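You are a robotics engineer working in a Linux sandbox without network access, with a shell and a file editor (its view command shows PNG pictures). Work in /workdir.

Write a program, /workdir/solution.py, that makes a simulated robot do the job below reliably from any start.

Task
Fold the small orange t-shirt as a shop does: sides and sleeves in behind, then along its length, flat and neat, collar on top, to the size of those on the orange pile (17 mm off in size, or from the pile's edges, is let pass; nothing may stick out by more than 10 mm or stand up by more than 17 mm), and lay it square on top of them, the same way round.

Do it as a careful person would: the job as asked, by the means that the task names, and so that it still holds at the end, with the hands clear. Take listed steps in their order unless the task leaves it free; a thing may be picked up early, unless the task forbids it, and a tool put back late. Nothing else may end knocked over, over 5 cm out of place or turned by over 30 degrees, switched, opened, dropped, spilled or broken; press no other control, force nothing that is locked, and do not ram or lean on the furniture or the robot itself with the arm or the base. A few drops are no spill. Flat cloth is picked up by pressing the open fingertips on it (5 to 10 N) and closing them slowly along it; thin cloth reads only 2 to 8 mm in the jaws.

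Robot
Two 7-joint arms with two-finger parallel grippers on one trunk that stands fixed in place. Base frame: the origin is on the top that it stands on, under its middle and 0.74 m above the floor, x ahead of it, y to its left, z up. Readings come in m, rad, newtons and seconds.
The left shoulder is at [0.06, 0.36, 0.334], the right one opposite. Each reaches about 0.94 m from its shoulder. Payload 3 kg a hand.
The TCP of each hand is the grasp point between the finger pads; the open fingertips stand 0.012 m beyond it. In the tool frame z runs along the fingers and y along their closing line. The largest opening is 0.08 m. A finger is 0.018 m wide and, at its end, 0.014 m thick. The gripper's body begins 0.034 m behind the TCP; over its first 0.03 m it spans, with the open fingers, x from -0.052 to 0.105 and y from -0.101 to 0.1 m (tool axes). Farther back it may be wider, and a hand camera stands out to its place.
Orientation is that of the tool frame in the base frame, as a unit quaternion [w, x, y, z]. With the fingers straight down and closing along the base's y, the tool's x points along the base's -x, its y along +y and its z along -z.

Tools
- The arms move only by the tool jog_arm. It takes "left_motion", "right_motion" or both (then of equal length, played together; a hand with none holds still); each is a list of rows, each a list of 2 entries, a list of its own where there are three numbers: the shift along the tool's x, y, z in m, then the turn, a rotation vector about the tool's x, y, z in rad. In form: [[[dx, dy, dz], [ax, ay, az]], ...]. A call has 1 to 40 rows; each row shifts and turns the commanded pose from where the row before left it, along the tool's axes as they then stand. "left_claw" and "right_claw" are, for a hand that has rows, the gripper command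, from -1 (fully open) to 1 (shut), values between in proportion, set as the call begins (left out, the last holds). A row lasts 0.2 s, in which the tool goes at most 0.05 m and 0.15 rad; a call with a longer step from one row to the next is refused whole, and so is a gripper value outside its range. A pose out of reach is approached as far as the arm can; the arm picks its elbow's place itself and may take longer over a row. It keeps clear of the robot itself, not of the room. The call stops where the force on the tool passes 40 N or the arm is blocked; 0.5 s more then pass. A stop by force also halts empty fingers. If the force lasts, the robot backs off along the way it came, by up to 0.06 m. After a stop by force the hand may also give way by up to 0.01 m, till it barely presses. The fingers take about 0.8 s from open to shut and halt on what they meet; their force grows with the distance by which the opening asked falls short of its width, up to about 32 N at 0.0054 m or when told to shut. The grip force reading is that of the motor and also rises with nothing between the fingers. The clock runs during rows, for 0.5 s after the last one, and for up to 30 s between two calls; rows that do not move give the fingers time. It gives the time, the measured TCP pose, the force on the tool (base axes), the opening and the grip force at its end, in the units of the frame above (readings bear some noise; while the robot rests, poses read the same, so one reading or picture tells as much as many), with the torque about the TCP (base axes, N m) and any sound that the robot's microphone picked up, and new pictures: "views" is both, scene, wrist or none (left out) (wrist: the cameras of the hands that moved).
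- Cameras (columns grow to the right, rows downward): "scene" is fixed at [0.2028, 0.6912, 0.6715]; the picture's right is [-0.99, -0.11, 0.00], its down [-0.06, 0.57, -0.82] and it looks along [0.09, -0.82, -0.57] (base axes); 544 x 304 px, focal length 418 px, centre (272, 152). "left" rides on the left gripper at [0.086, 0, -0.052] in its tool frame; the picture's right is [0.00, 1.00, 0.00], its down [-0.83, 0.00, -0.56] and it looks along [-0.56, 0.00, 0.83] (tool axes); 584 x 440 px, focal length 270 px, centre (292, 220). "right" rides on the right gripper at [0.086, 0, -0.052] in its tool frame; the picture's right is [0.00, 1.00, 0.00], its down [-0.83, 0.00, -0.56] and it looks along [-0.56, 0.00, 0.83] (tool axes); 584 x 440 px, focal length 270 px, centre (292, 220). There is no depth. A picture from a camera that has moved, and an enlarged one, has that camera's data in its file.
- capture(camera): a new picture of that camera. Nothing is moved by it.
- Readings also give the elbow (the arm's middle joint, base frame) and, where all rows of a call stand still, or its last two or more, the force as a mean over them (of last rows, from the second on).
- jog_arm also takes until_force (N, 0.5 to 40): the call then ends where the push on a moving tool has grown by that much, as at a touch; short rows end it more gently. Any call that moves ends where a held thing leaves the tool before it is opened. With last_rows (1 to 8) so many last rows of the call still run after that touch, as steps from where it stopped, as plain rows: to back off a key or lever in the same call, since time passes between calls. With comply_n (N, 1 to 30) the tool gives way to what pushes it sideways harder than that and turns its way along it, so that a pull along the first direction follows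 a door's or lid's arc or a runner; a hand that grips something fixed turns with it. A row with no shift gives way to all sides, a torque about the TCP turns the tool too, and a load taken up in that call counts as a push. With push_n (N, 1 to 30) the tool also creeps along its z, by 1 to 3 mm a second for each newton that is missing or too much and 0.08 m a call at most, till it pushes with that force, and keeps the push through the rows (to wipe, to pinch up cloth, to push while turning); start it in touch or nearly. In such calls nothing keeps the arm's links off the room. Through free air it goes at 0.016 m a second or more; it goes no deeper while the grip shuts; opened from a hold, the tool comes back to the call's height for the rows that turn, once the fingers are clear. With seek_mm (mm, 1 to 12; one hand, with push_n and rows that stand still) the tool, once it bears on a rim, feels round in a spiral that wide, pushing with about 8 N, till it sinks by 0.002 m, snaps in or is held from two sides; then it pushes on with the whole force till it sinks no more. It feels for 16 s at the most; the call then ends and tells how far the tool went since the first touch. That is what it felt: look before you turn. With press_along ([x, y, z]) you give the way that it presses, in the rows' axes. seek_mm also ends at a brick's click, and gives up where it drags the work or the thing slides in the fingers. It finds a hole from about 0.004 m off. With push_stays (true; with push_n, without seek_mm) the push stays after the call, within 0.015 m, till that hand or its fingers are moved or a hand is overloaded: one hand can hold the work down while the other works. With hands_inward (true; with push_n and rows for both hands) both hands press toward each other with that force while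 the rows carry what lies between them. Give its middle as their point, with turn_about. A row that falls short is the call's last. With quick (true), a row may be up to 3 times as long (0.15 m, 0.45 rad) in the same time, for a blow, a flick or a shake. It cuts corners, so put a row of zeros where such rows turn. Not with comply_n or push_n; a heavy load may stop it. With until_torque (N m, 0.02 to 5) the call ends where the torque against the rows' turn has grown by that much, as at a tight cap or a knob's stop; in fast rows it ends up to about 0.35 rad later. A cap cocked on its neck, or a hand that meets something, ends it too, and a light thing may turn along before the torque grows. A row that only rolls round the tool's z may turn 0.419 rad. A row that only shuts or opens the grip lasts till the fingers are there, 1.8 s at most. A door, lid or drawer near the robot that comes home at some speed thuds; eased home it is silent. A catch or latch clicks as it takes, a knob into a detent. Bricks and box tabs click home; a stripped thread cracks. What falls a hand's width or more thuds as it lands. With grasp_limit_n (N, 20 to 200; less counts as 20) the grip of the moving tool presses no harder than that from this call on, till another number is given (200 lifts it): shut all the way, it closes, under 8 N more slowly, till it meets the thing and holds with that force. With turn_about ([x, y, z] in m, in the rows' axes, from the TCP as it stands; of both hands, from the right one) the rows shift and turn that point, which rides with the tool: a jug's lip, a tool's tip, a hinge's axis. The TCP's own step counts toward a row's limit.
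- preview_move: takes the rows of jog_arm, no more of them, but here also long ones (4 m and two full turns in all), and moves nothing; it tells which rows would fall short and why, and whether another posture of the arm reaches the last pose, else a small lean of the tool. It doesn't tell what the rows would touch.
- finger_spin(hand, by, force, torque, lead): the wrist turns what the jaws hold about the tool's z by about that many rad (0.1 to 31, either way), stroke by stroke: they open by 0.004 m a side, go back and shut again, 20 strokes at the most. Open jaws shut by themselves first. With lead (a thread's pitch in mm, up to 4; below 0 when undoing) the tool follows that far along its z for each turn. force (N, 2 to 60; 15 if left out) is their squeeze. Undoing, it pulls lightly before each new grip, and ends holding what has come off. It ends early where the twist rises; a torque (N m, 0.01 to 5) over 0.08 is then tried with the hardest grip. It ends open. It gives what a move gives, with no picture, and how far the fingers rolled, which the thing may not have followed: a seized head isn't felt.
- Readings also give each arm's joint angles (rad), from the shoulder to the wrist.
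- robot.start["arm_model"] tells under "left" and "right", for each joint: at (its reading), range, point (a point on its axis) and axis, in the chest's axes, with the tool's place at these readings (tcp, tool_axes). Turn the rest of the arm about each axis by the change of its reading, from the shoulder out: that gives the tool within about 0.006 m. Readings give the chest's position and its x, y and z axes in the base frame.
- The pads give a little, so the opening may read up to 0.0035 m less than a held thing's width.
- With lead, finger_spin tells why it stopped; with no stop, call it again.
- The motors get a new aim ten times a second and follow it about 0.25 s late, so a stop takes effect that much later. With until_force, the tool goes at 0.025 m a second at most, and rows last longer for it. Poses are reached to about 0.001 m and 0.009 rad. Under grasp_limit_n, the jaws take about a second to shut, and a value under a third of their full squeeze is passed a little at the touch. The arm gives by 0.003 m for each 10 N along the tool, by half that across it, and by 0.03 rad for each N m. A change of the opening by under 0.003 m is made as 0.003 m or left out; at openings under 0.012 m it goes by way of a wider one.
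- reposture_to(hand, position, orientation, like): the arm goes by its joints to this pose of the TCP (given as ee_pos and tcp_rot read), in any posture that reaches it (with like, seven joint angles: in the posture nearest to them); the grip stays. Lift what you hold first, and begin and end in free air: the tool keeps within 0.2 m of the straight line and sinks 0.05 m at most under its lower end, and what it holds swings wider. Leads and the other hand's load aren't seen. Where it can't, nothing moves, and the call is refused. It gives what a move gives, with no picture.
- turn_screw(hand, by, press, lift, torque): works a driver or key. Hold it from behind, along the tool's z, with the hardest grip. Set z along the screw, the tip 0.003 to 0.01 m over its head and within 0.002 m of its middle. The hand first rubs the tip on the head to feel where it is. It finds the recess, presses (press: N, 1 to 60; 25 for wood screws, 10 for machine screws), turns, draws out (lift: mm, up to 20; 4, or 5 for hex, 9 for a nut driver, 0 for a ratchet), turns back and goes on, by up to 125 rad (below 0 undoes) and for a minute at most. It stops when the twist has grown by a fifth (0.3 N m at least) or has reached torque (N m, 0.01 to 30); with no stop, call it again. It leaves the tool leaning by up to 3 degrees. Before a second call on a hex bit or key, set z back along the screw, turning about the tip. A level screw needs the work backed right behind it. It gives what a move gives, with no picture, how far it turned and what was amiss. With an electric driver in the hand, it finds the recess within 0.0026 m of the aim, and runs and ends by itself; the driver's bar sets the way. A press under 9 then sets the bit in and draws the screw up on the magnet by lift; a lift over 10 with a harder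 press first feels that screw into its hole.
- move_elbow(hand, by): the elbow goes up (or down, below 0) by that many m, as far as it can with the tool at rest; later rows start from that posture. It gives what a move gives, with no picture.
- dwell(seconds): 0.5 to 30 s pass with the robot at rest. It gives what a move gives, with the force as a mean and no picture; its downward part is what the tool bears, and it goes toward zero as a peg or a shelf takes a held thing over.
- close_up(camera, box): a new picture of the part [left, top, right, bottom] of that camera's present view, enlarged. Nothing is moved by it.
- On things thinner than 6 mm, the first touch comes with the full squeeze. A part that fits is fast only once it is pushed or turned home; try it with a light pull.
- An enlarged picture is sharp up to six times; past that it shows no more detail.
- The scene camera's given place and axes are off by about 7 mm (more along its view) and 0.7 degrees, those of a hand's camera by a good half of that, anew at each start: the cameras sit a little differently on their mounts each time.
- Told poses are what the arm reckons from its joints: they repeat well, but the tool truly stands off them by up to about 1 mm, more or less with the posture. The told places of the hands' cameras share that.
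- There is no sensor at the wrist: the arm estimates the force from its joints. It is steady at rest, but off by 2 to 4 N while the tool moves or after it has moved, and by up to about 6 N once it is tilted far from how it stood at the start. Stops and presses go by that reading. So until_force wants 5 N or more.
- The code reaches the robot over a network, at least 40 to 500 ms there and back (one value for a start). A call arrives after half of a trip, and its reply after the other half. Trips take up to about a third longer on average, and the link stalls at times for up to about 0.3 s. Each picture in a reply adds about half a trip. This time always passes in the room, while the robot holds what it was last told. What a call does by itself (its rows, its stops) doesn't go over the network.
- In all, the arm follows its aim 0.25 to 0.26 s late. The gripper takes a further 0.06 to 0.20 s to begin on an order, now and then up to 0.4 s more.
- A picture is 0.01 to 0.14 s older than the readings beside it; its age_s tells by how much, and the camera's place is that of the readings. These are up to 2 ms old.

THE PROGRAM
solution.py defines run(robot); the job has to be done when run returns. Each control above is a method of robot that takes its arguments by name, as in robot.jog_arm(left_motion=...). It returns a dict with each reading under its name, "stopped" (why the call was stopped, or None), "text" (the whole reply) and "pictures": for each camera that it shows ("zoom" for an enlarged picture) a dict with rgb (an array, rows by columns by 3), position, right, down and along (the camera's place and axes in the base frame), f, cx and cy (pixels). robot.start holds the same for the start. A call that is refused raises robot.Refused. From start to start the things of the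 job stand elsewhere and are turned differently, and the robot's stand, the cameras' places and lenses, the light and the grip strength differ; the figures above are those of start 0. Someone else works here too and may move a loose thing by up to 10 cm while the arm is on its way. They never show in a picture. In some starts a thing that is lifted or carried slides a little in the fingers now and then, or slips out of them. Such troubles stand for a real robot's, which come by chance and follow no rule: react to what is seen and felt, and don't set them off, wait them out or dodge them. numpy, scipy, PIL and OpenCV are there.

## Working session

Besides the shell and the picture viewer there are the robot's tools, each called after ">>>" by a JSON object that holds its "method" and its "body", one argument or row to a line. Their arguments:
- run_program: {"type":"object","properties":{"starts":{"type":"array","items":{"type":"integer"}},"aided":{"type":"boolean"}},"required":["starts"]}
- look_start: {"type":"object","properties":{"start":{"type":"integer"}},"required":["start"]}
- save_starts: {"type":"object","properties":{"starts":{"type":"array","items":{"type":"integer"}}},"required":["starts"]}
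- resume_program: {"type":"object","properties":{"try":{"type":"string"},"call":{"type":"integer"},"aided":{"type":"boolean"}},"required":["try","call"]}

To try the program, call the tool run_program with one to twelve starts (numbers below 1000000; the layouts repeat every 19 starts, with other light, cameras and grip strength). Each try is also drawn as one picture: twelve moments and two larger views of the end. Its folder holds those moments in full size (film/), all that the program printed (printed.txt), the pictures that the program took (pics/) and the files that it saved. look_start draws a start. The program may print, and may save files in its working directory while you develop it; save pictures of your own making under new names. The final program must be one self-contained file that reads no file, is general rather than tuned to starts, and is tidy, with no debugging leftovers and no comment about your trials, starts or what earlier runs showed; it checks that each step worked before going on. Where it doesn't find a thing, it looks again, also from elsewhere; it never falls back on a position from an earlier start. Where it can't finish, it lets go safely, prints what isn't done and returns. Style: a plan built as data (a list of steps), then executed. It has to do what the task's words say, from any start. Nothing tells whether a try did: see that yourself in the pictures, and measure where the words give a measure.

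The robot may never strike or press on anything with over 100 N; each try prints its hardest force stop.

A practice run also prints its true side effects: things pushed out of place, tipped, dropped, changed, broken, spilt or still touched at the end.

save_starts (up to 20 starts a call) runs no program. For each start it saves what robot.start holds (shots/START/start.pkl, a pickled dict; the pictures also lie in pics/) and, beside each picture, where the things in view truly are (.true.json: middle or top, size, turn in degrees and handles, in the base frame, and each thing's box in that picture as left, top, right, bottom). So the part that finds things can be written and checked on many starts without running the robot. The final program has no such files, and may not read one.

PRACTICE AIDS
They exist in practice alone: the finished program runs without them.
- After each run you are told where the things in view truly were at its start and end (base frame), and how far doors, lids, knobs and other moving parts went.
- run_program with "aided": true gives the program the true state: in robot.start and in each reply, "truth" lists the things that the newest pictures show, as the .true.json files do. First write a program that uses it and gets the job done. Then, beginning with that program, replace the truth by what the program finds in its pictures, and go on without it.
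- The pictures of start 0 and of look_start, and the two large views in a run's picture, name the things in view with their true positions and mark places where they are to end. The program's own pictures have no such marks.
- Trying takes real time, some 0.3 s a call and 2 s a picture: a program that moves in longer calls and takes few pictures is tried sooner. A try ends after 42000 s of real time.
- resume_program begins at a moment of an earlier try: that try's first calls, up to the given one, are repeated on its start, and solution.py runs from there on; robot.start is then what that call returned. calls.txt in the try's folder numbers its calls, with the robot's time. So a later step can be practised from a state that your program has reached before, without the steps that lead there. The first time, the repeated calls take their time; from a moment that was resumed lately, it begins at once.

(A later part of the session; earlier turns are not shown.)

```bash
cd /workdir; cat src/b_vision.py
```

```text
# ---------------------------------------------------------------- seeing

GRID = 0.002                 # of the top views
PILE_TOP = 0.048
PILE_RIM = 0.032             # height of the pile's outline
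LAID_RIM = 0.060             # ... and of that of a shirt on it
CUFF = 0.094                 # length of a sleeve's end

Pile = namedtuple("Pile", "frame length width picture")  # frame: its middle, toward the collars
Edge = namedtuple("Edge", "offset slope wobble")         # a straight side in a frame


def disc(radius):
    size = 2 * int(round(radius / GRID)) + 1
    return cv2.getStructuringElement(cv2.MORPH_ELLIPSE, (size, size))


def opened(mask, radius):
    return cv2.morphologyEx(mask.astype(np.uint8), cv2.MORPH_OPEN, disc(radius)) > 0


def closed(mask, radius):
    return cv2.morphologyEx(mask.astype(np.uint8), cv2.MORPH_CLOSE, disc(radius),
                            borderType=cv2.BORDER_CONSTANT, borderValue=0) > 0


def patches(mask, least_area):
    """The connected parts of a mask, the largest first."""
    labels, _ = ndimage.label(mask)
    areas = np.bincount(labels.ravel())[1:] * GRID ** 2
    return [labels == index + 1 for index in np.argsort(-areas) if areas[index] >= least_area]


class Picture:
    """A camera picture with its camera's place in the table frame."""

    def __init__(self, data, axes):
        self.rgb, self.focal, self.centre = data["rgb"], data["f"], np.array([data["cx"], data["cy"]])
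        self.position = axes.T @ np.array(data["position"])
        self.basis = axes.T @ np.array([data["right"], data["down"], data["along"]]).T

    def pixels(self, points):
        seen = (points - self.position) @ self.basis
        return self.centre + self.focal * seen[..., :2] / np.maximum(seen[..., 2:], 1e-3)


class TopView:
    """A picture redrawn to scale on a level plane, with its colours sorted."""

    def __init__(self, picture, z):
        x, y = np.meshgrid(np.arange(-0.15, 1.0, GRID), np.arange(-0.65, 0.2, GRID), indexing="ij")
        self.picture, self.z = picture, z
        self.points = np.stack([x, y, np.full_like(x, z)], -1)
        pixels = (picture.pixels(self.points) - 0.5).astype(np.float32)
        smooth = cv2.GaussianBlur(picture.rgb, (0, 0), 0.7)
        self.rgb = cv2.remap(smooth, pixels[..., 0], pixels[..., 1], cv2.INTER_LINEAR)
        self.seen = np.all((pixels >= 0) & (pixels <= np.array(picture.rgb.shape[1::-1]) - 1), -1)
        red, green, blue = np.moveaxis(self.rgb.astype(np.float32) + 3, -1, 0)
        self.blueness = (blue - red) / (blue + red)
        self.orange = self.seen & ((red - green) / (red + green) > 0.19) & (self.blueness < -0.34)
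        self.lightness = green + blue

    def cloth(self):
        """Orange cloth with its print, without specks."""
        return opened(ndimage.binary_fill_holes(self.orange), 0.004)

    def hidden_by(self, pile):
        """Where the pile appears in this view."""
        camera, mask = self.picture.position, np.zeros(self.seen.shape, np.uint8)
        corners = np.array([pile.frame.at(a * (pile.length / 2 + 0.012), b * (pile.width / 2 + 0.012), z)
                            for a in (-1, 1) for b in (-1, 1) for z in (0.006, PILE_TOP)])
        shown = camera + (corners - camera) * (self.z - camera[2]) / (corners[:, 2:] - camera[2])
        cells = ((shown - self.points[0, 0])[:, 1::-1] / GRID).astype(np.int32)
        return cv2.fillConvexPoly(mask, cv2.convexHull(cells), 1) > 0


class Shape:
    """The outline of the shirt in a top view."""

    def __init__(self, view, mask):
        self.view, self.mask = view, mask
        self.points = view.points[mask][:, :2]
        self.middle = level(self.points.mean(0))

    def tip(self, direction, allowed=None):
        """The outermost point toward a direction, and the way that the cloth points there."""
        points = self.points if allowed is None else self.points[allowed]
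        reach = points @ direction[:2]
        tip = points[reach > reach.max() - 0.003].mean(0)
        around = self.points[np.linalg.norm(self.points - tip, axis=1) < 0.05]
        return level(tip), heading(bearing(tip - around.mean(0)))

    def outline(self):
        """Points of the outline at even steps of GRID, counterclockwise."""
        contours = cv2.findContours(self.mask.astype(np.uint8), cv2.RETR_EXTERNAL, cv2.CHAIN_APPROX_NONE)[0]
        columns, rows = max(contours, key=len)[:, 0].T
        points = ndimage.gaussian_filter1d(self.view.points[rows, columns, :2], 1, axis=0, mode="wrap")
        run = np.cumsum(np.linalg.norm(points - np.roll(points, 1, 0), axis=1))
        return np.column_stack([np.interp(np.arange(0, run[-1], GRID), run, values, period=run[-1]) for values in points.T])

    def round_from(self, corner, distance):
        """The point of the outline a distance on from a corner, and the way out of the cloth there."""
        outline = self.outline()
        index = np.linalg.norm(outline - corner[:2], axis=1).argmin() + int(round(distance / GRID))
        before, here, after = outline[np.array([index - 9, index, index + 9]) % len(outline)]
        return level(here), heading(bearing(after - before) - 90)

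    def cuffs(self):
        """Sleeve ends, the clearest first: straight edges of a cuff's length between square corners.

        Each is given by its upper corner, which has less cloth around it, and the way that this points.
        """
        outline, found = self.outline(), []
        for first in range(len(outline)):
            for count in range(42, 55, 2):
                run = outline[np.arange(first - 8, first + count + 9) % len(outline)]
                edge = run[8:-8]
                before, along, after = bearing(edge[0] - run[0]), bearing(edge[-1] - edge[0]), bearing(run[-1] - edge[-1])
                turns = wrap(along - before), wrap(after - along)
                if min(turns) > 45:
                    bow = np.abs((edge - edge[0]) @ heading(along + 90)[:2]).max()
                    misfit = 8000 * bow + 1000 * max(abs(span(edge[-1] - edge[0]) - CUFF) - 0.006, 0)
                    found.append((min(turns) + min(max(turns), 95) - misfit, edge[0], edge[-1], along))
        cuffs = []
        for score, begin, end, along in sorted(found, key=lambda cuff: -cuff[0]):
            around = [np.linalg.norm(self.points - corner, axis=1) for corner in (begin, end)]
            upper = int((around[1] < 0.06).sum() < (around[0] < 0.06).sum())
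            way = heading(along + (-135, -45)[upper])
            tip = self.tip(way, around[upper] < 0.015)[0]
            if score > 100 and all(span(tip - other) > 0.11 for other, _ in cuffs):
                cuffs.append((tip, way))
        return cuffs

    def edge(self, frame, side, low, high):
        """The left (-1) or right (1) side between two distances along a frame."""
        along, across = frame.local(self.points)
        stations = np.arange(low, high, 0.005)
        slices = [across[np.abs(along - station) < 0.0025] for station in stations]
        if min(len(part) for part in slices) == 0:
            raise Setback("the shirt does not lie where it should")
        outermost = np.array([side * (side * part).max() for part in slices])
        slope, offset = theilslopes(outermost, stations, method="joint")[:2]
        return Edge(offset, slope, np.abs(outermost - offset - slope * stations).max())

    def ends(self, frame, half_width):
        """Where the cloth begins and ends along a frame, within a band around its axis."""
        along, across = frame.local(self.points)
        slices = [along[np.abs(across - station) < 0.0025]
                  for station in np.arange(-half_width, half_width, 0.005)]
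        if min(len(part) for part in slices) == 0:
            raise Setback("the shirt does not lie where it should")
        return (np.percentile([part.min() for part in slices], 35),
                np.percentile([part.max() for part in slices], 85))


def find_mat(picture):
    """The turn of the mat in the table frame, y of the table's open edge beside it, and x of its end."""
    view = TopView(picture, 0.0)
    lit = view.seen & (view.lightness > 30)
    blue = lit & (view.blueness > np.percentile(view.blueness[lit], 96) - 0.14)
    parts = patches(opened(blue, 0.008), 0.01)
    if not parts:
        raise Setback("the mat is not in view")
    points = view.points[np.any(parts, 0)][:, :2]
    angle = cv2.minAreaRect(points.astype(np.float32))[2]
    middle, rim = points[:, 0].mean(), points[:, 1].min()
    band = np.abs(view.points[:, 0, 0] - middle) < 0.1
    beyond = (view.points[0, :, 1] < rim - 0.012) & (view.points[0, :, 1] > rim - 0.08)
    profile = np.median(view.blueness[band][:, beyond], 0)
    drop = ndimage.gaussian_filter1d(profile, 1.5, order=1)
    bare = patches(opened(view.seen & (np.abs(view.blueness - profile[-6:].mean()) < 0.07), 0.008), 0.01)
    if not bare:
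        raise Setback("the table is not in view")
    end = np.percentile(view.points[bare[0]][:, 0], 99.7)
    return wrap(angle, 90), float(view.points[0, beyond, 1][np.argmax(drop)]), float(end)


def find_pile(picture):
    """The folded shirts: an orange rectangle with white print near its fold, or None."""
    view = TopView(picture, PILE_RIM)
    cloth = ndimage.binary_fill_holes(closed(view.orange, 0.006))
    best, most = None, 0.002
    for core in patches(opened(cloth, 0.045), 0.015):
        mask = opened(cloth & (cv2.dilate(core.astype(np.uint8), disc(0.05)) > 0), 0.008)
        mask = max(patches(mask, 0.0), key=lambda part: (part & core).sum())
        centre, size, angle = cv2.minAreaRect(view.points[mask][:, :2].astype(np.float32))
        white = mask & ~view.orange & (view.lightness > 1.6 * np.median(view.lightness[mask]))
        boxy = mask.sum() * GRID ** 2 > 0.76 * size[0] * size[1] and max(size) < 0.29
        if boxy and white.sum() * GRID ** 2 > most:
            frame = Frame(centre, angle if size[0] > size[1] else angle + 90)
            if frame.local(view.points[white])[0].mean() > 0:
                frame = Frame(centre, frame.angle + 180)
            best, most = Pile(frame, max(size), min(size), picture), white.sum() * GRID ** 2
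    return best


def find_shirt(picture, pile, near=None, z=0.006):
    """The loose shirt: the largest cloth beside the pile, or the one next to a place."""
    view = TopView(picture, z)
    cloth = view.cloth()
    if pile is not None:
        cloth &= ~view.hidden_by(pile)
    shapes = [Shape(view, part & cloth) for part in patches(closed(cloth, 0.018), 0.005)]
    shapes = [shape for shape in shapes if shape.middle[0] < 0.6 or pile is None]
    if not shapes:
        raise Setback("the shirt is not in view")
    if near is None:
        return shapes[0]
    return min(shapes, key=lambda shape: np.linalg.norm(shape.points - near[:2], axis=1).min())


def silhouette(picture, z, frame):
    """The cloth around a frame's origin as a square mask, rows along the frame and columns across."""
    view = TopView(picture, z)
    steps = np.arange(-100, 101) * GRID
    cells = (frame.at(steps[:, None, None], steps[None, :, None]) - view.points[0, 0]) / GRID
    cloth = ndimage.binary_fill_holes(closed(view.orange, 0.016))
    parts = patches(opened(ndimage.map_coordinates(cloth, [cells[..., 0], cells[..., 1]], order=0), 0.004), 0.015)
    if not parts:
        raise Setback("the pile is not in view")
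    return parts[0]


def find_laid(picture, pile):
    """The frame of the shirt on the pile, from where its outline passes the pile's."""
    frame = pile.frame
    shown = np.where(silhouette(picture, LAID_RIM, frame), 1.0, -1.0)
    shown[ndimage.binary_dilation(silhouette(pile.picture, LAID_RIM, frame))] = 0
    shown = cv2.GaussianBlur(shown.astype(np.float32), (0, 0), 0.005 / GRID)
    model = silhouette(pile.picture, PILE_RIM, frame).astype(np.float32)
    steps = np.arange(-25, 26) * GRID
    best = (-np.inf, frame)
    for angle in range(-20, 21):
        turned = ndimage.rotate(model, -angle, reshape=False, order=1)[25:-25, 25:-25]
        fit = cv2.matchTemplate(shown, turned, cv2.TM_CCORR) - 300 * np.hypot(steps[:, None], steps) - 0.5 * abs(angle)
        row, column = np.unravel_index(np.argmax(fit), fit.shape)
        if fit.max() > best[0]:
            best = (fit.max(), Frame(frame.at(steps[row], steps[column]), frame.angle + angle))
    return best[1]
```

```bash
cd /workdir; sed -n 1,420p src/c_job.py
```

```text
# ---------------------------------------------------------------- the job

LENGTH = 0.425               # the flat shirt, from hem to collar
HALF_BODY = 0.155            # ... from its middle to a side seam
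HALF_SPAN = 0.25             # ... and to the tip of a sleeve
SLEEVE_ALONG = 0.315         # from the hem to the tip of a sleeve
HEM_GRIP, SLEEVE_GRIP = 0.018, 0.315  # from the hem to the hands that hold one side
SHOULDER_IN = 0.163          # from the tip of a sleeve to where the side fold meets the shoulder
BITE = 0.027                 # of cloth from an edge that a pinch takes in
FOLD_ROUND = 0.009           # by which a side fold bulges beyond its line
FOLD_ROLL = 0.016            # by which the collar's half shortens when the folded shirt is turned over
PILE_X = 0.58                # where both hands reach the pile
BOARD_HALF = 0.115           # of the board under the pile, across

PARKED = {LEFT: (point(0.62, 0.08, 0.32), facing(-30)),
          RIGHT: (point(0.03, -0.60, 0.30), facing(-20))}

Step = namedtuple("Step", "name action again_from")


class Job:
    """What is known of the table, and where the work is to be done on it."""

    def __init__(self, robot):
        self.rig = Rig(robot, table_angle=45.0)
        self.table_edge = None       # y of the open edge
        self.clear_to = None         # x up to which the table is needed
        self.site = None             # hem's middle of the flat shirt, toward the collar
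        self.strip_site = None       # the same once both sides are folded
        self.pile = None
        self.pushed = 0.0            # how far the board is from its own place
        self.flat = None             # the shirt as last seen flat
        self.packet = None           # fold's middle of the folded shirt, toward the collar

    def choose_sites(self, table_end):
        """Work as near the open edge as may be, where both arms have room, and leave room for the pile."""
        edge, self.clear_to = max(self.table_edge, -0.39), min(0.58, table_end - 0.18)
        sleeve = Frame(point(self.clear_to - 0.405, edge + 0.022), 171)
        self.site = Frame(sleeve.at(-SLEEVE_ALONG, HALF_SPAN), sleeve.angle)
        self.strip_site = Frame(point(self.clear_to - 0.11, edge + 0.11), 180)

    def park(self, *hands):
        for hand in hands:
            if np.linalg.norm(self.rig.position(hand) - PARKED[hand][0]) > 0.01:
                self.rig.travel(hand, *PARKED[hand])

    def on_table(self, place, margin=0.04):
        return point(place[0], max(place[1], self.table_edge + margin), place[2])

    def see_shirt(self, hand, centre, half, height, yaw, slant=0.0, z=0.006):
        """Look for the shirt at a place; where it isn't seen, once more from higher up."""
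        try:
            return find_shirt(self.rig.look(hand, centre, half, height, yaw, slant), self.pile, centre, z)
        except Setback:
            return find_shirt(self.rig.look(hand, centre, 0.45, 0.5, yaw, slant), self.pile, centre, z)

    def see_pile(self):
        """Find the pile anew from straight above it, widening the view if it has gone."""
        for half, height in ((0.2, 0.34), (0.4, 0.5), (0.2, 0.34)):
            frame = self.pile.frame
            found = find_pile(self.rig.look(LEFT, frame.origin, half, height, frame.angle - 90))
            if found is not None:
                self.pile = found
                if span(found.frame.origin - frame.origin) < 0.04:
                    return found
        raise Setback("the pile is not in view")


def survey(job):
    """Find the mat, the table's edge and the pile, and choose where to fold."""
    rig = job.rig
    rig.shift({hand: [0 * UP] for hand in HANDS}, opening=0.08)
    job.park(RIGHT)
    for centre in (point(0.40, -0.18), point(0.55, -0.12), point(0.45, -0.28)):
        picture = rig.look(LEFT, centre, 0.6, 0.55, -90)
        job.pile = find_pile(picture)
        if job.pile is not None:
            break
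    else:
        raise Setback("the pile is not in view")
    angle, job.table_edge, table_end = find_mat(picture)
    if abs(angle) > 2:
        rig.axes = turn(UP, angle) @ rig.axes
        raise Setback("the table stands turned")
    job.choose_sites(table_end)
    job.park(LEFT)


def find_heap(job):
    return job.see_shirt(RIGHT, point(0.24, -0.2), 0.45, 0.52, 0)


def bring_into_reach(job):
    """If the shirt lies at the robot's foot, press on it and slide it out onto the mat."""
    rig, goal = job.rig, point(0.215, -0.16)
    middle = find_heap(job).middle
    if middle[0] < goal[0] - 0.03:
        lead = 0.03 * heading(bearing(goal - middle))
        rig.travel(RIGHT, level(middle + lead, 0.16), facing(bearing(lead)))
        rig.move({RIGHT: [(level(middle + lead, 0.07), None)]}, step=0.02)
        rig.press([RIGHT], 4)
        rig.move({RIGHT: [(level(goal + lead, rig.position(RIGHT)[2]), None)]}, step=0.015, push_n=4)
        rig.shift({RIGHT: [0.12 * UP]})


def can_pinch(job, points):
    """Which of these places the right hand gets to, clear of the edge, the robot and the pile."""
    def beyond(place, distance):
        return np.linalg.norm(points[..., :2] - place[:2], axis=-1) > distance

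    return ((points[..., 1] > job.table_edge + 0.012) & beyond(point(0, 0), 0.17)
            & beyond(job.rig.shoulder(RIGHT), 0.295) & beyond(job.pile.frame.origin, 0.19))


def pick_up(job):
    """Lift the shirt by the tip of a sleeve; if none shows, by the end that was last drawn out."""
    rig = job.rig
    shirt = find_heap(job)
    size = np.abs(shirt.points - shirt.middle[:2]).max()
    shirt = job.see_shirt(RIGHT, shirt.middle, 1.2 * size + 0.07, min(0.2 + 1.2 * size, 0.52), 0, z=0.003)
    allowed = can_pinch(job, shirt.points)
    if not allowed.any():
        raise Setback("the shirt lies out of reach")
    tips = [cuff for cuff in shirt.cuffs() if can_pinch(job, cuff[0])] + [shirt.tip(heading(20), allowed)]
    tip, way = tips[0]
    rig.pinch_corner(RIGHT, tip, way, 0)
    rig.move({RIGHT: [(level(tip, 0.1), None), (level(shirt.middle, 0.35), None),
                      (point(0.12, -0.24, 0.6), facing(-50))]})


def push_board(job, distance):
    """Slide the board with the pile away from the robot, or toward it, by its edge."""
    rig, start = job.rig, job.pile.frame
    way = np.sign(distance) * start.across
    hand = leaning(facing(start.angle + 90), -way, 8)
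    begin = start.origin - (BOARD_HALF + 0.04) * way + 0.0155 * UP
    end = begin + (0.031 + abs(distance)) * way
    rig.travel(LEFT, begin + 0.14 * UP, hand)
    rig.move({LEFT: [(begin + 0.06 * UP, hand)]})
    if rig.move({LEFT: [(begin, None)]}, step=0.005, until_force=12):
        rig.shift({LEFT: [0.12 * UP]})
        raise Setback("the fingers met something beside the board")
    rig.move({LEFT: [(end, None)]}, step=0.012)
    rig.shift({LEFT: [-0.02 * way, -0.03 * way + 0.15 * UP]})
    job.pile = job.pile._replace(frame=Frame(start.origin + abs(distance) * way, start.angle))
    job.pushed += (job.see_pile().frame.origin - start.origin) @ start.across


def room_lacking(job):
    """How far the board must slide for the hands to clear the pile at the hem."""
    frame = job.pile.frame
    nearest = min(frame.at(end * job.pile.length / 2, -job.pile.width / 2)[0] for end in (-1, 1))
    return (job.clear_to - nearest) / frame.across[0]


def make_room(job):
    if room_lacking(job) > 0:
        job.see_pile()
        if room_lacking(job) > 0.005:
            push_board(job, room_lacking(job) + 0.005)
        if room_lacking(job) > 0.015:
            raise Setback("the pile is still in the way")
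    job.park(LEFT)


def draw_out(job):
    """Lower the hanging shirt on a shallow path, so that its lowest corner trails behind."""
    start, end = point(0.51, -0.1, 0.56), job.on_table(point(0.1, -0.35, 0.19))
    job.rig.move({RIGHT: [(start + 0.04 * UP, facing(-50)), (start, facing(-50))]}, rest=3)
    job.rig.move({RIGHT: [(level(start + part * (end - start), start[2] + part ** 1.4 * (end - start)[2]), facing(-50))
                          for part in (0.25, 0.5, 0.75, 1.0)]}, step=0.04)


def take_tip(job, hand, guess, toward, yaw, check):
    """Pinch the outermost point of the cloth toward a bearing, looking anew after a miss."""
    for tries_left in (2, 1, 0):
        shirt = job.see_shirt(hand, guess, 0.2, 0.3, yaw, slant=18)
        tip, way = shirt.tip(heading(toward))
        if tip[1] < job.table_edge + 0.012:
            raise Setback("the corner hangs over the table's edge")
        check(tip)
        way = heading(toward + np.clip(wrap(bearing(way) - toward), -35, 35))
        try:
            return job.rig.pinch_corner(hand, tip, way, yaw)
        except Setback:
            if not tries_left:
                raise
            job.rig.shift({hand: [0.1 * UP]})
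            job.rig.shift({hand: [0.02 * UP]}, opening=0.08)
            guess = tip


def take_hem_corner(job):
    def far_enough(tip):
        if span(tip - job.rig.position(RIGHT)) < 0.25:
            raise Setback("the right hand does not hold a corner")

    take_tip(job, LEFT, point(0.4, -0.17), 31, -59, far_enough)


def lay_doubled(job):
    """Stretch the diagonal and lay the shirt down doubled, with a free sleeve trailing."""
    rig, line, way = job.rig, heading(-82), heading(8)
    gap = min(np.linalg.norm(rig.position(LEFT) - rig.position(RIGHT)), 0.37)
    start, turned = point(0.21, -0.05, 0.38), {LEFT: facing(-12), RIGHT: facing(8)}
    rig.follow([{LEFT: (place, facing(yaw)), RIGHT: (place + gap * heading(toward), facing(yaw + 15))}
                for place, yaw, toward in ((point(0.42, -0.08, 0.24), -50, -140), (point(0.36, -0.05, 0.36), -30, -115),
                                           (start, -10, -82))])
    rig.move({RIGHT: [(start + 0.45 * line, None)]}, step=0.005, until_force=6)
    gap = span(rig.position(RIGHT) - rig.position(LEFT)) - 0.015
    path = [level(start + ahead * way, z) for ahead, z in ((0.0, 0.33), (0.06, 0.29), (0.17, 0.2))]
    rig.move({LEFT: [(place, turned[LEFT]) for place in path + [point(0.47, -0.06, 0.12)]],
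              RIGHT: [(place + gap * line, turned[RIGHT]) for place in path]
              + [(point(0.46, -0.44, 0.12), turned[RIGHT])]}, step=0.035)
    rig.move({RIGHT: [(job.on_table(point(0.44, -0.42, 0.045)), None)]}, step=0.035)
    rig.release({RIGHT: 0.005 * line}, opening=0.04)


def take_other_sleeve(job):
    def sticks_out(tip):
        if (tip - level(job.rig.position(LEFT))) @ heading(151) < 0.075:
            raise Setback("the left hand does not hold the hem")

    take_tip(job, RIGHT, point(0.25, -0.16), 151, 40, sticks_out)


def lay_flat(job):
    """Hang the shirt by one side, lay it out and fold that side over in the same sweep."""
    rig, site = job.rig, job.site
    upright = facing(site.angle - 180)
    grips = {LEFT: (HEM_GRIP, HALF_BODY - BITE), RIGHT: (SLEEVE_GRIP, HALF_SPAN - BITE)}
    drop = HALF_SPAN - HALF_BODY
    # Turning the sleeve keeps the collar from curling under.
    twists = {LEFT: 0, RIGHT: 55}
    # Way left to its place in the spread shirt, height, lean and part of the turn of the hand that has the sleeve.
    sweep = [(0.343, 0.515, 0, 1), (0.583, 0.505, 0, 1), (0.583, 0.465, 0, 1), (0.458, 0.425, 0, 1),
             (0.253, 0.31, 10, 1), (0.115, 0.215, 24, 0.4)]
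    stations = [{hand: (site.at(grips[hand][0], grips[hand][1] - short + lower * min(short / 0.25, 1), z - lower),
                        leaning(facing(site.angle - 180 + part * twists[hand]), -site.across, lean * (hand == RIGHT)))
                 for hand, lower in ((LEFT, drop), (RIGHT, 0.0))} for short, z, lean, part in sweep]
    # Place across the shirt, height and lean of the left hand and of the right while they fold.
    hem_end, sleeve_end = (job.pile.width - 2 * FOLD_ROUND - grips[hand][1] for hand in HANDS)
    fold = [((0.095, 0.085, 0), (0.137, 0.175, 28)), ((0.10, 0.05, 0), (0.115, 0.135, 26)),
            ((0.08, 0.045, 3), (0.035, 0.11, 18)), ((hem_end + 0.01, 0.033, 6), (sleeve_end + 0.03, 0.065, 15)),
            ((hem_end, 0.024, 8), (sleeve_end, 0.028, 15))]
    stations += [{hand: (site.at(grips[hand][0], across, z), leaning(upright, -site.across, lean))
                  for hand, (across, z, lean) in zip(HANDS, row)} for row in fold]
    rise = {hand: (level(0.7 * rig.position(hand) + 0.3 * stations[0][hand][0], 0.18), None) for hand in HANDS}
    rig.follow([rise] + stations[:2], rest=1)
    rig.follow(stations[2:], step=0.032)
    rig.release({hand: -0.02 * site.across for hand in HANDS})


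Flat = namedtuple("Flat", "frame hem_corner sleeve_tip fault")


def read_flat(job, shirt):
    """Measure the shirt that lies with one side folded; `fault` tells what is wrong with it."""
    site, width = job.site, job.pile.width
    hem, _ = shirt.ends(site, 0.05)
    fold = shirt.edge(site, 1, hem + 0.04, hem + 0.32)
    frame = Frame(site.at(hem, fold.offset + fold.slope * hem - width / 2),
                  site.angle - np.degrees(np.arctan(fold.slope)))
    hem, top = shirt.ends(frame, 0.06)
    frame = Frame(frame.at(hem, 0), frame.angle)
    seam = shirt.edge(frame, -1, 0.05, 0.18)
    corner = np.array(frame.local(shirt.tip(heading(frame.angle + 135))[0]))
    sleeve = np.array(frame.local(shirt.tip(heading(frame.angle + 70))[0]))
    along, across = frame.local(shirt.view.points)
    chest = (along > 0.13) & (along < 0.31) & (np.abs(across + 0.01) < 0.06)
    faults = {
        "it lies face up": (~shirt.view.orange[chest]).mean() > 0.03,
        "its length is off": abs(top - hem - LENGTH) > 0.025,
        "the fold is crooked": fold.wobble > 0.012 or abs(seam.slope) > 0.1,
        "the fold is off its line": abs(seam.offset + 0.12 * seam.slope + HALF_BODY) > 0.022,
        "the hem's corner is tucked in": span(corner - (0.0, seam.offset)) > 0.028,
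        "the sleeve is not spread": span(sleeve - (SLEEVE_ALONG, seam.offset + 0.3 * seam.slope - 0.1)) > 0.04}
    return Flat(frame, corner, sleeve, ", ".join(fault for fault, found in faults.items() if found))


def see_flat(job):
    job.park(RIGHT)
    shirt = job.see_shirt(LEFT, job.site.at(0.2, -0.06), 0.3, 0.48, -90)
    job.flat = read_flat(job, shirt)
    hem, sleeve = job.flat.frame.at(*job.flat.hem_corner), job.flat.frame.at(*job.flat.sleeve_tip)
    if not 0.22 < span(sleeve - hem) < 0.39 or min(hem[1], sleeve[1]) < job.table_edge - 0.025:
        raise Setback("the shirt has not opened out")
    return shirt, sleeve


def pinch_side(job, other_place, other_yaw):
    """Pinch the free corner of the hem with the left hand, and another place of that side with the right."""
    flat = job.flat
    hem = flat.frame.at(flat.hem_corner[0] + HEM_GRIP, flat.hem_corner[1] + 0.007)
    grips = {LEFT: (job.on_table(hem, 0.008), facing(flat.frame.angle - 180)),
             RIGHT: (job.on_table(other_place, 0.008), facing(other_yaw))}
    job.rig.approach({hand: (place + 0.12 * UP, rotation) for hand, (place, rotation) in grips.items()})
    job.rig.pinch(grips)


def take_fold_line(job):
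    """Take the free side by its hem and by the shoulder, where the fold is to run."""
    shirt, sleeve = see_flat(job)
    edge, way = shirt.round_from(sleeve, -SHOULDER_IN)
    pinch_side(job, edge - 0.007 * way, 105 + np.clip(wrap(bearing(way) - 195), -15, 15))


def lay_folded(job):
    """Hang the shirt by that line, pull it taut and lay it on its other face, with the side on top."""
    rig, site, edge = job.rig, job.site, job.pile.width / 2
    gap, turns = min(span(rig.position(LEFT) - rig.position(RIGHT)), 0.335), {hand: rig.rotation(hand) for hand in HANDS}

    def station(hem, shoulder):
        """Each hand is given by its way left to the fold, its height and its lean."""
        return {hand: (site.at(along, edge - short, z), leaning(turns[hand], -site.across, lean))
                for hand, along, (short, z, lean) in ((LEFT, HEM_GRIP, hem), (RIGHT, HEM_GRIP + gap, shoulder))}

    def hanging(short, z, lean=0):
        return station((short - 0.015, z + 0.025, 0), (short, z, lean))

    rig.follow([hanging(0.2, 0.12), hanging(0.2, 0.3), hanging(0.3, 0.41), hanging(0.46, 0.41)], step=0.04)
    if not rig.shift({RIGHT: [(0.4 - gap) * site.along]}, step=0.005, until_force=5):
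        raise Setback("the shirt did not come taut")
    gap = (rig.position(RIGHT) - rig.position(LEFT)) @ site.along - 0.012
    sweep = [(0.46, 0.39), (0.39, 0.35), (0.27, 0.27, 8), (0.135, 0.16, 18), (0.055, 0.08, 22)]
    flap = HALF_BODY - BITE - edge + 2 * FOLD_ROUND
    fold = [((0.0, 0.075, 0), (0.015, 0.045, 22)), ((-0.005, 0.05, 0), (0.005, 0.032, 22)),
            ((0.015, 0.045, 3), (0.007, 0.03, 22)), ((flap - 0.01, 0.033, 6), (0.012, 0.028, 22)),
            ((flap, 0.024, 8), (0.014, 0.026, 22))]
    rig.follow([hanging(*row) for row in sweep] + [station(*row) for row in fold], step=0.03)
    rig.release({LEFT: -0.02 * site.across, RIGHT: 0.012 * site.along})


def check_flat(job):
    see_flat(job)
    if job.flat.fault:
        print("Laying the shirt anew:", job.flat.fault)
        return take_fold_line
    return None


def take_free_side(job):
    frame, (along, across) = job.flat.frame, job.flat.sleeve_tip
    pinch_side(job, frame.at(along - 0.006, across + 0.008), frame.angle - 180)


def fold_second_side(job):
    """Draw the shirt to the table's edge by the held side, then fold that side over."""
    rig, site, half = job.rig, job.strip_site, job.pile.width / 2
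    upright, paths = facing(site.angle - 180), {}
    for hand, along, lean, height in ((LEFT, HEM_GRIP, 15, 0.024), (RIGHT, SLEEVE_GRIP, 30, 0.03)):
        across = job.flat.frame.local(rig.position(hand))[1]
        line = half - FOLD_ROUND
        radius = -across - (BITE - 0.007) - line
        paths[hand] = [(level(rig.position(hand), 0.025), None), (site.at(along, -line - radius, 0.025), upright)]
        for part in np.linspace(0, 1, 7)[1:]:
            z = 0.02 + 0.8 * radius * np.sin(np.pi * part) + (height - 0.02) * part
            paths[hand].append((site.at(along, -line - radius * np.cos(np.pi * part), z),
                                leaning(upright, site.across, lean * part)))
    rig.move(paths, step=0.028)
    rig.release({hand: 0.022 * site.across for hand in HANDS})


def read_strip(shirt, guess, length):
    """Frame (at the end nearer the pile), length and width of the shirt with both sides in."""
    begin, _ = shirt.ends(guess, 0.04)
    left, right = (shirt.edge(guess, side, begin + 0.03, begin + length - 0.05) for side in (-1, 1))
    slope, offset = (left.slope + right.slope) / 2, (left.offset + right.offset) / 2
    frame = Frame(guess.at(begin, offset + slope * begin), guess.angle - np.degrees(np.arctan(slope)))
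    begin, end = shirt.ends(frame, 0.06)
    width = right.offset - left.offset + (right.slope - left.slope) * length / 2
    return Frame(frame.at(begin, 0), frame.angle), end - begin, width


def fold_hem_up(job):
    """With both hands, fold the hem over toward the collar to the length of the pile."""
    rig = job.rig
    job.park(RIGHT)
    shirt = job.see_shirt(LEFT, job.strip_site.at(0.2, 0), 0.26, 0.42, -90, z=0.01)
    frame, length, width = read_strip(shirt, job.strip_site, LENGTH)
    if abs(width - job.pile.width) > 0.025:
        raise Setback(f"the sides are folded to a width of {width:.3f} m")
    leans = (11, 22)
    rig.approach(abreast(frame, 0.004, 0.13, 0.11, leans))
    rig.pinch(abreast(frame, 0.004, 0.003, 0.062, leans))
    fold = length - job.pile.length - FOLD_ROLL
    radius = fold - 0.01
    rig.follow([abreast(frame, fold - radius * np.cos(np.pi * part) - 0.035 * part,
                        0.016 + 0.72 * radius * np.sin(np.pi * part) + 0.026 * part, 0.062, leans)
                for part in np.linspace(0, 1, 9)[1:]], step=0.032)
    rig.release({hand: 0.012 * frame.along for hand in HANDS})
    rig.shift({LEFT: [-0.1 * frame.along - 0.02 * frame.across], RIGHT: [-0.1 * frame.across]})
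    job.packet = Frame(frame.at(fold, 0), frame.angle)
    job.park(RIGHT)


def see_packet(job):
    """Frame (at its fold) and length of the folded shirt on the mat."""
    shirt = job.see_shirt(LEFT, job.packet.at(0.12, 0), 0.19, 0.32, -90, z=0.015)
    frame, length, width = read_strip(shirt, job.packet, job.pile.length)
    if abs(length - job.pile.length - FOLD_ROLL) > 0.03 or abs(width - job.pile.width) > 0.03:
        raise Setback(f"the folded shirt measures {length:.3f} by {width:.3f} m")
    return frame, length


def slide(job, start, goal, top, leans):
    """Press the spread fingers of both hands on the folded shirt and slide it to another frame."""
    rig = job.rig
    rig.approach(abreast(start, 0, top + 0.09, 0.09, leans[0]))
    rig.follow([abreast(start, 0, top + 0.012, 0.065, leans[0])], step=0.02)
    rig.press(HANDS, 3)
    heights = {hand: rig.position(hand)[2] for hand in HANDS}
    parts = np.linspace(0, 1, 4 + int(abs(wrap(goal.angle - start.angle)) / 10))[1:]
    stations = [abreast(start.toward(goal, part), 0, 0, 0.065, np.dot((1 - part, part), leans)) for part in parts]
    rig.follow([{hand: (level(place, heights[hand]), rotation) for hand, (place, rotation) in poses.items()}
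                for poses in stations], step=0.015, push_n=3)
    rig.shift({LEFT: [0.04 * UP, 0.1 * UP], RIGHT: [0.04 * UP, 0.1 * UP - 0.07 * goal.across]})
    job.park(RIGHT)
```

```bash
cd /workdir; sed -n '421,$p' src/c_job.py; cat src/z_hook.py src/t_batch.py src/t_fl.py src/mk.sh dev/res.py
```

```text
def turn_packet(job):
    """Turn the folded shirt on the mat, so that it lies beside the pile, end for end."""
    frame, length = see_packet(job)
    middle = Frame(frame.at(length / 2 - 0.015, 0), frame.angle - 90)
    goal = Frame(point(0.245, -0.195), 180)
    slide(job, middle, goal, 0.025, ((27, 0), (6, 27)))
    job.packet = Frame(goal.turned(90).at(0.015 - length / 2, 0), 270)


def fetch_board(job):
    """Bring the pile to where both hands reach it."""
    for _ in range(3):
        frame = job.see_pile().frame
        if abs(frame.origin[0] - PILE_X) < 0.025:
            return
        push_board(job, (PILE_X - frame.origin[0]) / frame.across[0])
    raise Setback("the pile did not come within reach")


def lay_on_pile(job):
    """Lift the folded shirt by both shoulders, so that it turns over, and lay it on the pile."""
    rig, pile = job.rig, job.pile.frame
    frame, length = see_packet(job)
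    collar, half, leans = Frame(frame.at(length, 0), frame.angle + 180), 0.074, (15, 12)
    rig.approach(abreast(collar, 0.049, 0.14, half + 0.03, leans, -8))
    rig.pinch(abreast(collar, 0.049, 0.006, half, leans, -8), opening=0.064)
    lift = [(0.06, 0.08), (0.1, 0.16), (0.14, 0.215)]
    fold = -job.pile.length / 2 - 0.012
    rig.follow([abreast(collar, along, z, half, leans) for along, z in lift]
               + [abreast(Frame(collar.at(0.14, 0.07), collar.angle), 0, 0.28, half, leans),
                  abreast(pile, fold, 0.29, half, leans)], step=0.03, rest=3)
    sweep = [(0.0, 0.25, 0), (0.04, 0.23, 0), (0.1, 0.19, 3), (0.145, 0.145, 6), (0.168, 0.11, 10), (0.178, 0.085, 12)]
    rig.follow([abreast(pile, fold + along, z, half, leans, roll) for along, z, roll in sweep], step=0.02)
    rig.release({hand: 0.025 * pile.along for hand in HANDS}, opening=0.036)
    rig.shift({RIGHT: [point(-0.15, -0.1)]})
    job.park(RIGHT)


def square_up(job):
    """Look at the shirt on the pile and slide it until its edges lie over the pile's."""
    pile = job.pile.frame
    for _ in range(4):
        laid = find_laid(job.rig.look(LEFT, pile.origin, 0.2, 0.34, pile.angle - 90), job.pile)
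        if span(laid.origin - pile.origin) + 0.002 * abs(wrap(laid.angle - pile.angle)) < 0.009:
            return
        slide(job, laid, pile, PILE_TOP + 0.03, ((14, 22), (14, 22)))
    raise Setback("the shirt does not lie square on the pile")


def return_board(job):
    for _ in range(3):
        if abs(job.pushed) < 0.025:
            break
        job.see_pile()
        push_board(job, -job.pushed)
    if abs(job.pushed) > 0.04:
        raise Setback("the board is not back in its place")
    job.park(LEFT)


PLAN = [
    Step("find the mat and the pile", survey, survey),
    Step("bring the shirt within reach", bring_into_reach, bring_into_reach),
    Step("pick it up by a sleeve", pick_up, bring_into_reach),
    Step("slide the pile out of the way", make_room, pick_up),
    Step("draw the shirt out", draw_out, pick_up),
    Step("take the corner of its hem", take_hem_corner, pick_up),
    Step("lay it down doubled", lay_doubled, pick_up),
    Step("take the other sleeve", take_other_sleeve, pick_up),
    Step("lay it flat and fold one side in", lay_flat, pick_up),
    Step("take it along the line of the first fold", take_fold_line, pick_up),
    Step("lay it face down with that side folded in", lay_folded, pick_up),
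    Step("check that it lies flat", check_flat, pick_up),
    Step("take the other side", take_free_side, pick_up),
    Step("fold the other side in", fold_second_side, pick_up),
    Step("fold it along its length", fold_hem_up, pick_up),
    Step("turn the folded shirt", turn_packet, pick_up),
    Step("bring the pile within reach", fetch_board, fetch_board),
    Step("lay the shirt on the pile", lay_on_pile, pick_up),
    Step("square it up", square_up, square_up),
    Step("slide the pile back", return_board, return_board),
]
MOST_REPEATS = 8


def let_go(job):
    """Put down whatever is held in the middle of the table and take the hands away."""
    rig = job.rig
    spots = {LEFT: point(0.42, -0.1, 0.05), RIGHT: point(0.13, -0.26, 0.05)}
    for _ in range(3):
        try:
            free = [hand for hand in HANDS if hand not in rig.holding]
            for hand in free:
                rig.shift({hand: [0 * UP]}, opening=max(rig.now[hand + "_grip_width"], 0.02))
                rig.shift({hand: [max(0.2 - rig.position(hand)[2], 0) * UP]})
                rig.shift({hand: [0 * UP]}, opening=0.08)
            job.park(*free)
            if rig.holding:
                rig.move({hand: [(level(spots[hand], max(rig.position(hand)[2], 0.2)), None), (spots[hand], None)]
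                          for hand in rig.holding})
                rig.release({hand: 0 * UP for hand in rig.holding}, opening=0.05)
            return job.park(*HANDS)
        except Setback as setback:
            print("While letting go:", setback)


def run(robot):
    job = Job(robot)
    actions = [step.action for step in PLAN]
    index, repeats = 0, 0
    while index < len(PLAN):
        step = PLAN[index]
        try:
            back_to = step.action(job)
        except Setback as setback:
            print(f"Could not {step.name}: {setback}.")
            let_go(job)
            back_to = step.again_from
        repeats += back_to is not None
        if repeats > MOST_REPEATS:
            let_go(job)
            print("Not done:", "; ".join(left.name for left in PLAN[index:]))
            return
        index = index + 1 if back_to is None else actions.index(back_to)
    print("The shirt is folded and lies on the pile.")


# ================================================================ DEVELOPMENT HOOK
import pickle, time, traceback, builtins
np.set_printoptions(precision=3, suppress=True, linewidth=200)
DBG = dict(n=0, calls=0, step='', t0=time.time())
def log(*a):
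    with open('log.txt', 'a') as f: builtins.print(*a, file=f)
def print(*a): log('PRINT', *a)
def _truth(rig):
    t = rig.now.get('truth') or []
    return t['things'] if isinstance(t, dict) else t
def _shirt(rig):
    for x in _truth(rig):
        if x['name'].startswith('small'):
            return 'open %.2f top %.3f corners %s' % (x['lies_open'], x['top_z'], str(np.array(x['own_corners'] + [x['neck']]) @ rig.axes).replace('\n', ''))
_call = Rig.call
def call(self, tool, **a):
    r = _call(self, tool, **a); DBG['calls'] += 1
    notes = [l for l in r['text'].split('\n') if 'out of reach' in l or 'stopped' in l]
    if notes: log('   note', DBG['calls'], tool, notes)
    if tool == 'jog_arm' and ('push_n' in a and any(k.endswith('claw') for k in a) or 'until_force' in a):
        log('   touch', DBG['calls'], *[(h[0], self.position(h), self.now[h + '_grip_width'], self.now[h + '_wrist_force']) for h in HANDS if h + '_motion' in a], 'gap %.3f' % span(self.position(LEFT) - self.position(RIGHT)))
    if tool == 'close_up':
        DBG['n'] += 1; name = '%02d_%s' % (DBG['n'], DBG['step'])
        pickle.dump(dict(pic=r['pictures']['zoom'], truth=r.get('truth'), axes=self.axes, hands={h: self.position(h) for h in HANDS}), open(name + '.pkl', 'wb'))
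        log('   pic', name, _shirt(self))
    return r
Rig.call = call
_stand = Rig.stand_on
def stand_on(self, grips, opening):
    _stand(self, grips, opening); log('   pinch', {h[0]: (p, round(wrap(yaw_of(R))), 'z%.4f' % self.position(h)[2]) for h, (p, R) in grips.items()})
Rig.stand_on = stand_on
_read_flat = read_flat
def read_flat(job, shirt):
    f = _read_flat(job, shirt); log('   flat', f.frame.origin, round(f.frame.angle, 1), f.hem_corner, f.sleeve_tip, f.fault); return f
_read_strip = read_strip
def read_strip(*a):
    f = _read_strip(*a); log('   strip', f[0].origin, round(f[0].angle, 1), np.array(f[1:])); return f
_find_laid = find_laid
def find_laid(picture, pile):
    f = _find_laid(picture, pile); log('   laid', np.array(pile.frame.local(f.origin)), round(f.angle - pile.frame.angle), 'pile', pile.frame.origin, round(pile.frame.angle), np.array(pile[1:3])); return f
def snap(job, name, cam='scene', box=None):
    DBG['n'] += 1; rig = job.rig
    r = _call(rig, 'capture', camera=cam) if box is None else _call(rig, 'close_up', camera=cam, box=box); DBG['calls'] += 1
    pickle.dump(dict(pic=next(iter(r['pictures'].values())), truth=r.get('truth'), axes=rig.axes), open('%02d_%s.pkl' % (DBG['n'], name), 'wb')); log('   snap', name, _shirt(rig))
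def side_view(job):
    R = facing(20, 35); cam = level(job.pile.frame.origin, 0.16) - 0.27 * heading(20)
    try: job.park(LEFT); job.rig.travel(RIGHT, cam - R @ Rig.CAMERA, R); snap(job, 'side', RIGHT, [120, 90, 464, 350]); job.park(RIGHT)
    except Setback as e: log('   side view failed', e)
def _state(job):
    def enc(v):
        if isinstance(v, Picture): return None
        if isinstance(v, Frame): return ('Frame', v.origin.tolist(), v.angle)
        if isinstance(v, tuple) and hasattr(v, '_fields'): return (type(v).__name__,) + tuple(enc(x) for x in v)
        return v.tolist() if isinstance(v, (np.ndarray, np.generic)) else v
    return {**{k: enc(v) for k, v in vars(job).items() if k != 'rig'}, 'holding': sorted(job.rig.holding)}
def _wrap(fn):
    def go(job):
        DBG['step'] = fn.__name__; rig = job.rig
        if RESUME and not DBG.get('resumed'):
            if fn.__name__ != RESUME[1]: return None
            DBG['resumed'] = True; DBG['calls'] = RESUME[0]
            def dec(v):
                if isinstance(v, tuple) and v[0] == 'Frame': return Frame(v[1], v[2])
                if isinstance(v, tuple): return globals()[v[0]](*(list(map(dec, v[1:])) + [None])[:len(globals()[v[0]]._fields)])
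                return np.array(v) if isinstance(v, list) else v
            st = dict(RESUME[2]); rig.holding = set(st.pop('holding'))
            for k, v in st.items(): setattr(job, k, dec(v))
        log('STEP', fn.__name__, 'call', DBG['calls'], 't=%.0f' % rig.now['time_s'], 'real %.0f' % (time.time() - DBG['t0']), *[(h[0], rig.now[h + '_grip_width']) for h in sorted(rig.holding)])
        with open('states.txt', 'a') as f: builtins.print(DBG['calls'], fn.__name__, _state(job), file=f)
        if fn.__name__ in STOP_AT or time.time() - DBG['t0'] > REAL_LIMIT: raise StopIteration
        if fn.__name__ == 'return_board' and job.packet is not None: side_view(job)
        return fn(job)
    go.__name__ = fn.__name__
    return go
STOP_AT, REAL_LIMIT, RESUME = (), 1e9, None
_W = {s.action: _wrap(s.action) for s in PLAN}
for _f, _g in _W.items(): globals()[_f.__name__] = _g
PLAN = [Step(s.name, _W[s.action], _W[s.again_from]) for s in PLAN]
_run = run
def run(robot):
    if RESUME: robot.start['arm_model'] = AM
    try: _run(robot)
    except StopIteration: log('STOPPED')
    except Exception: log(traceback.format_exc()); raise
    log('END real %.0f' % (time.time() - DBG['t0']))

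REAL_LIMIT = 3000
_let_go = let_go
def let_go(job):
    if DBG['step'] in ('fold_second_side', 'fold_hem_up', 'turn_packet', 'fetch_board', 'lay_on_pile', 'square_up', 'return_board'):
        snap(job, 'fail'); raise StopIteration
    _let_go(job)

def run(robot):
    robot.start['arm_model'] = AM
    job = Job(robot); rig = job.rig; DBG['resumed'] = True; DBG['calls'] = RESUME[0]
    st = RESUME[2]; job.table_edge = st['table_edge']; job.pushed = st['pushed']
    job.pile = Pile(Frame(*st['pile'][1][1:]), 0.228, 0.188, None); job.choose_sites(0.77)
    try:
        job.park(RIGHT); make_room(job)
        for n in range(NLAY):
            take_fold_line(job); lay_folded(job)
        DBG['step'] = 'last'; see_flat(job)
    except Exception: log(traceback.format_exc()); snap(job, 'fail')
    log('END real %.0f' % (time.time() - DBG['t0']))
_shift = Rig.shift
def shift(rig, s, **k):
    r = _shift(rig, s, **k)
    if 'until_force' in k:
        class J: pass
        J.rig = rig; snap(J, 'hang', 'scene', [130, 0, 450, 220])
    return r
Rig.shift = shift
NLAY = 3
#!/bin/bash
cd /workdir/src; cat a_core.py b_vision.py c_job.py "$@" > ../solution.py
"usage: res.py run_dir call [stop_step ...]  -> dev build that resumes at that call"
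import sys,os,subprocess
d,call=sys.argv[1],sys.argv[2]
line=[l for l in open(f'/workdir/runs/{d}/states.txt') if l.split()[0]==call.split(':')[0] and (':' not in call or l.split()[1]==call.split(':')[1])][-1]
n,step,state=line.strip().split(' ',2)
state=state.replace('np.float64','float').replace('np.float32','float')
open('/tmp/res_tail.py','w').write('\n'+open('/workdir/dev/am.py').read()+f'\nRESUME=({n},{step!r},{state})\nSTOP_AT={tuple(sys.argv[3:])!r}\n')
subprocess.run(['/workdir/src/mk.sh','z_hook.py',*os.environ.get('X','').split(),'/tmp/res_tail.py']); print(n,step)
```

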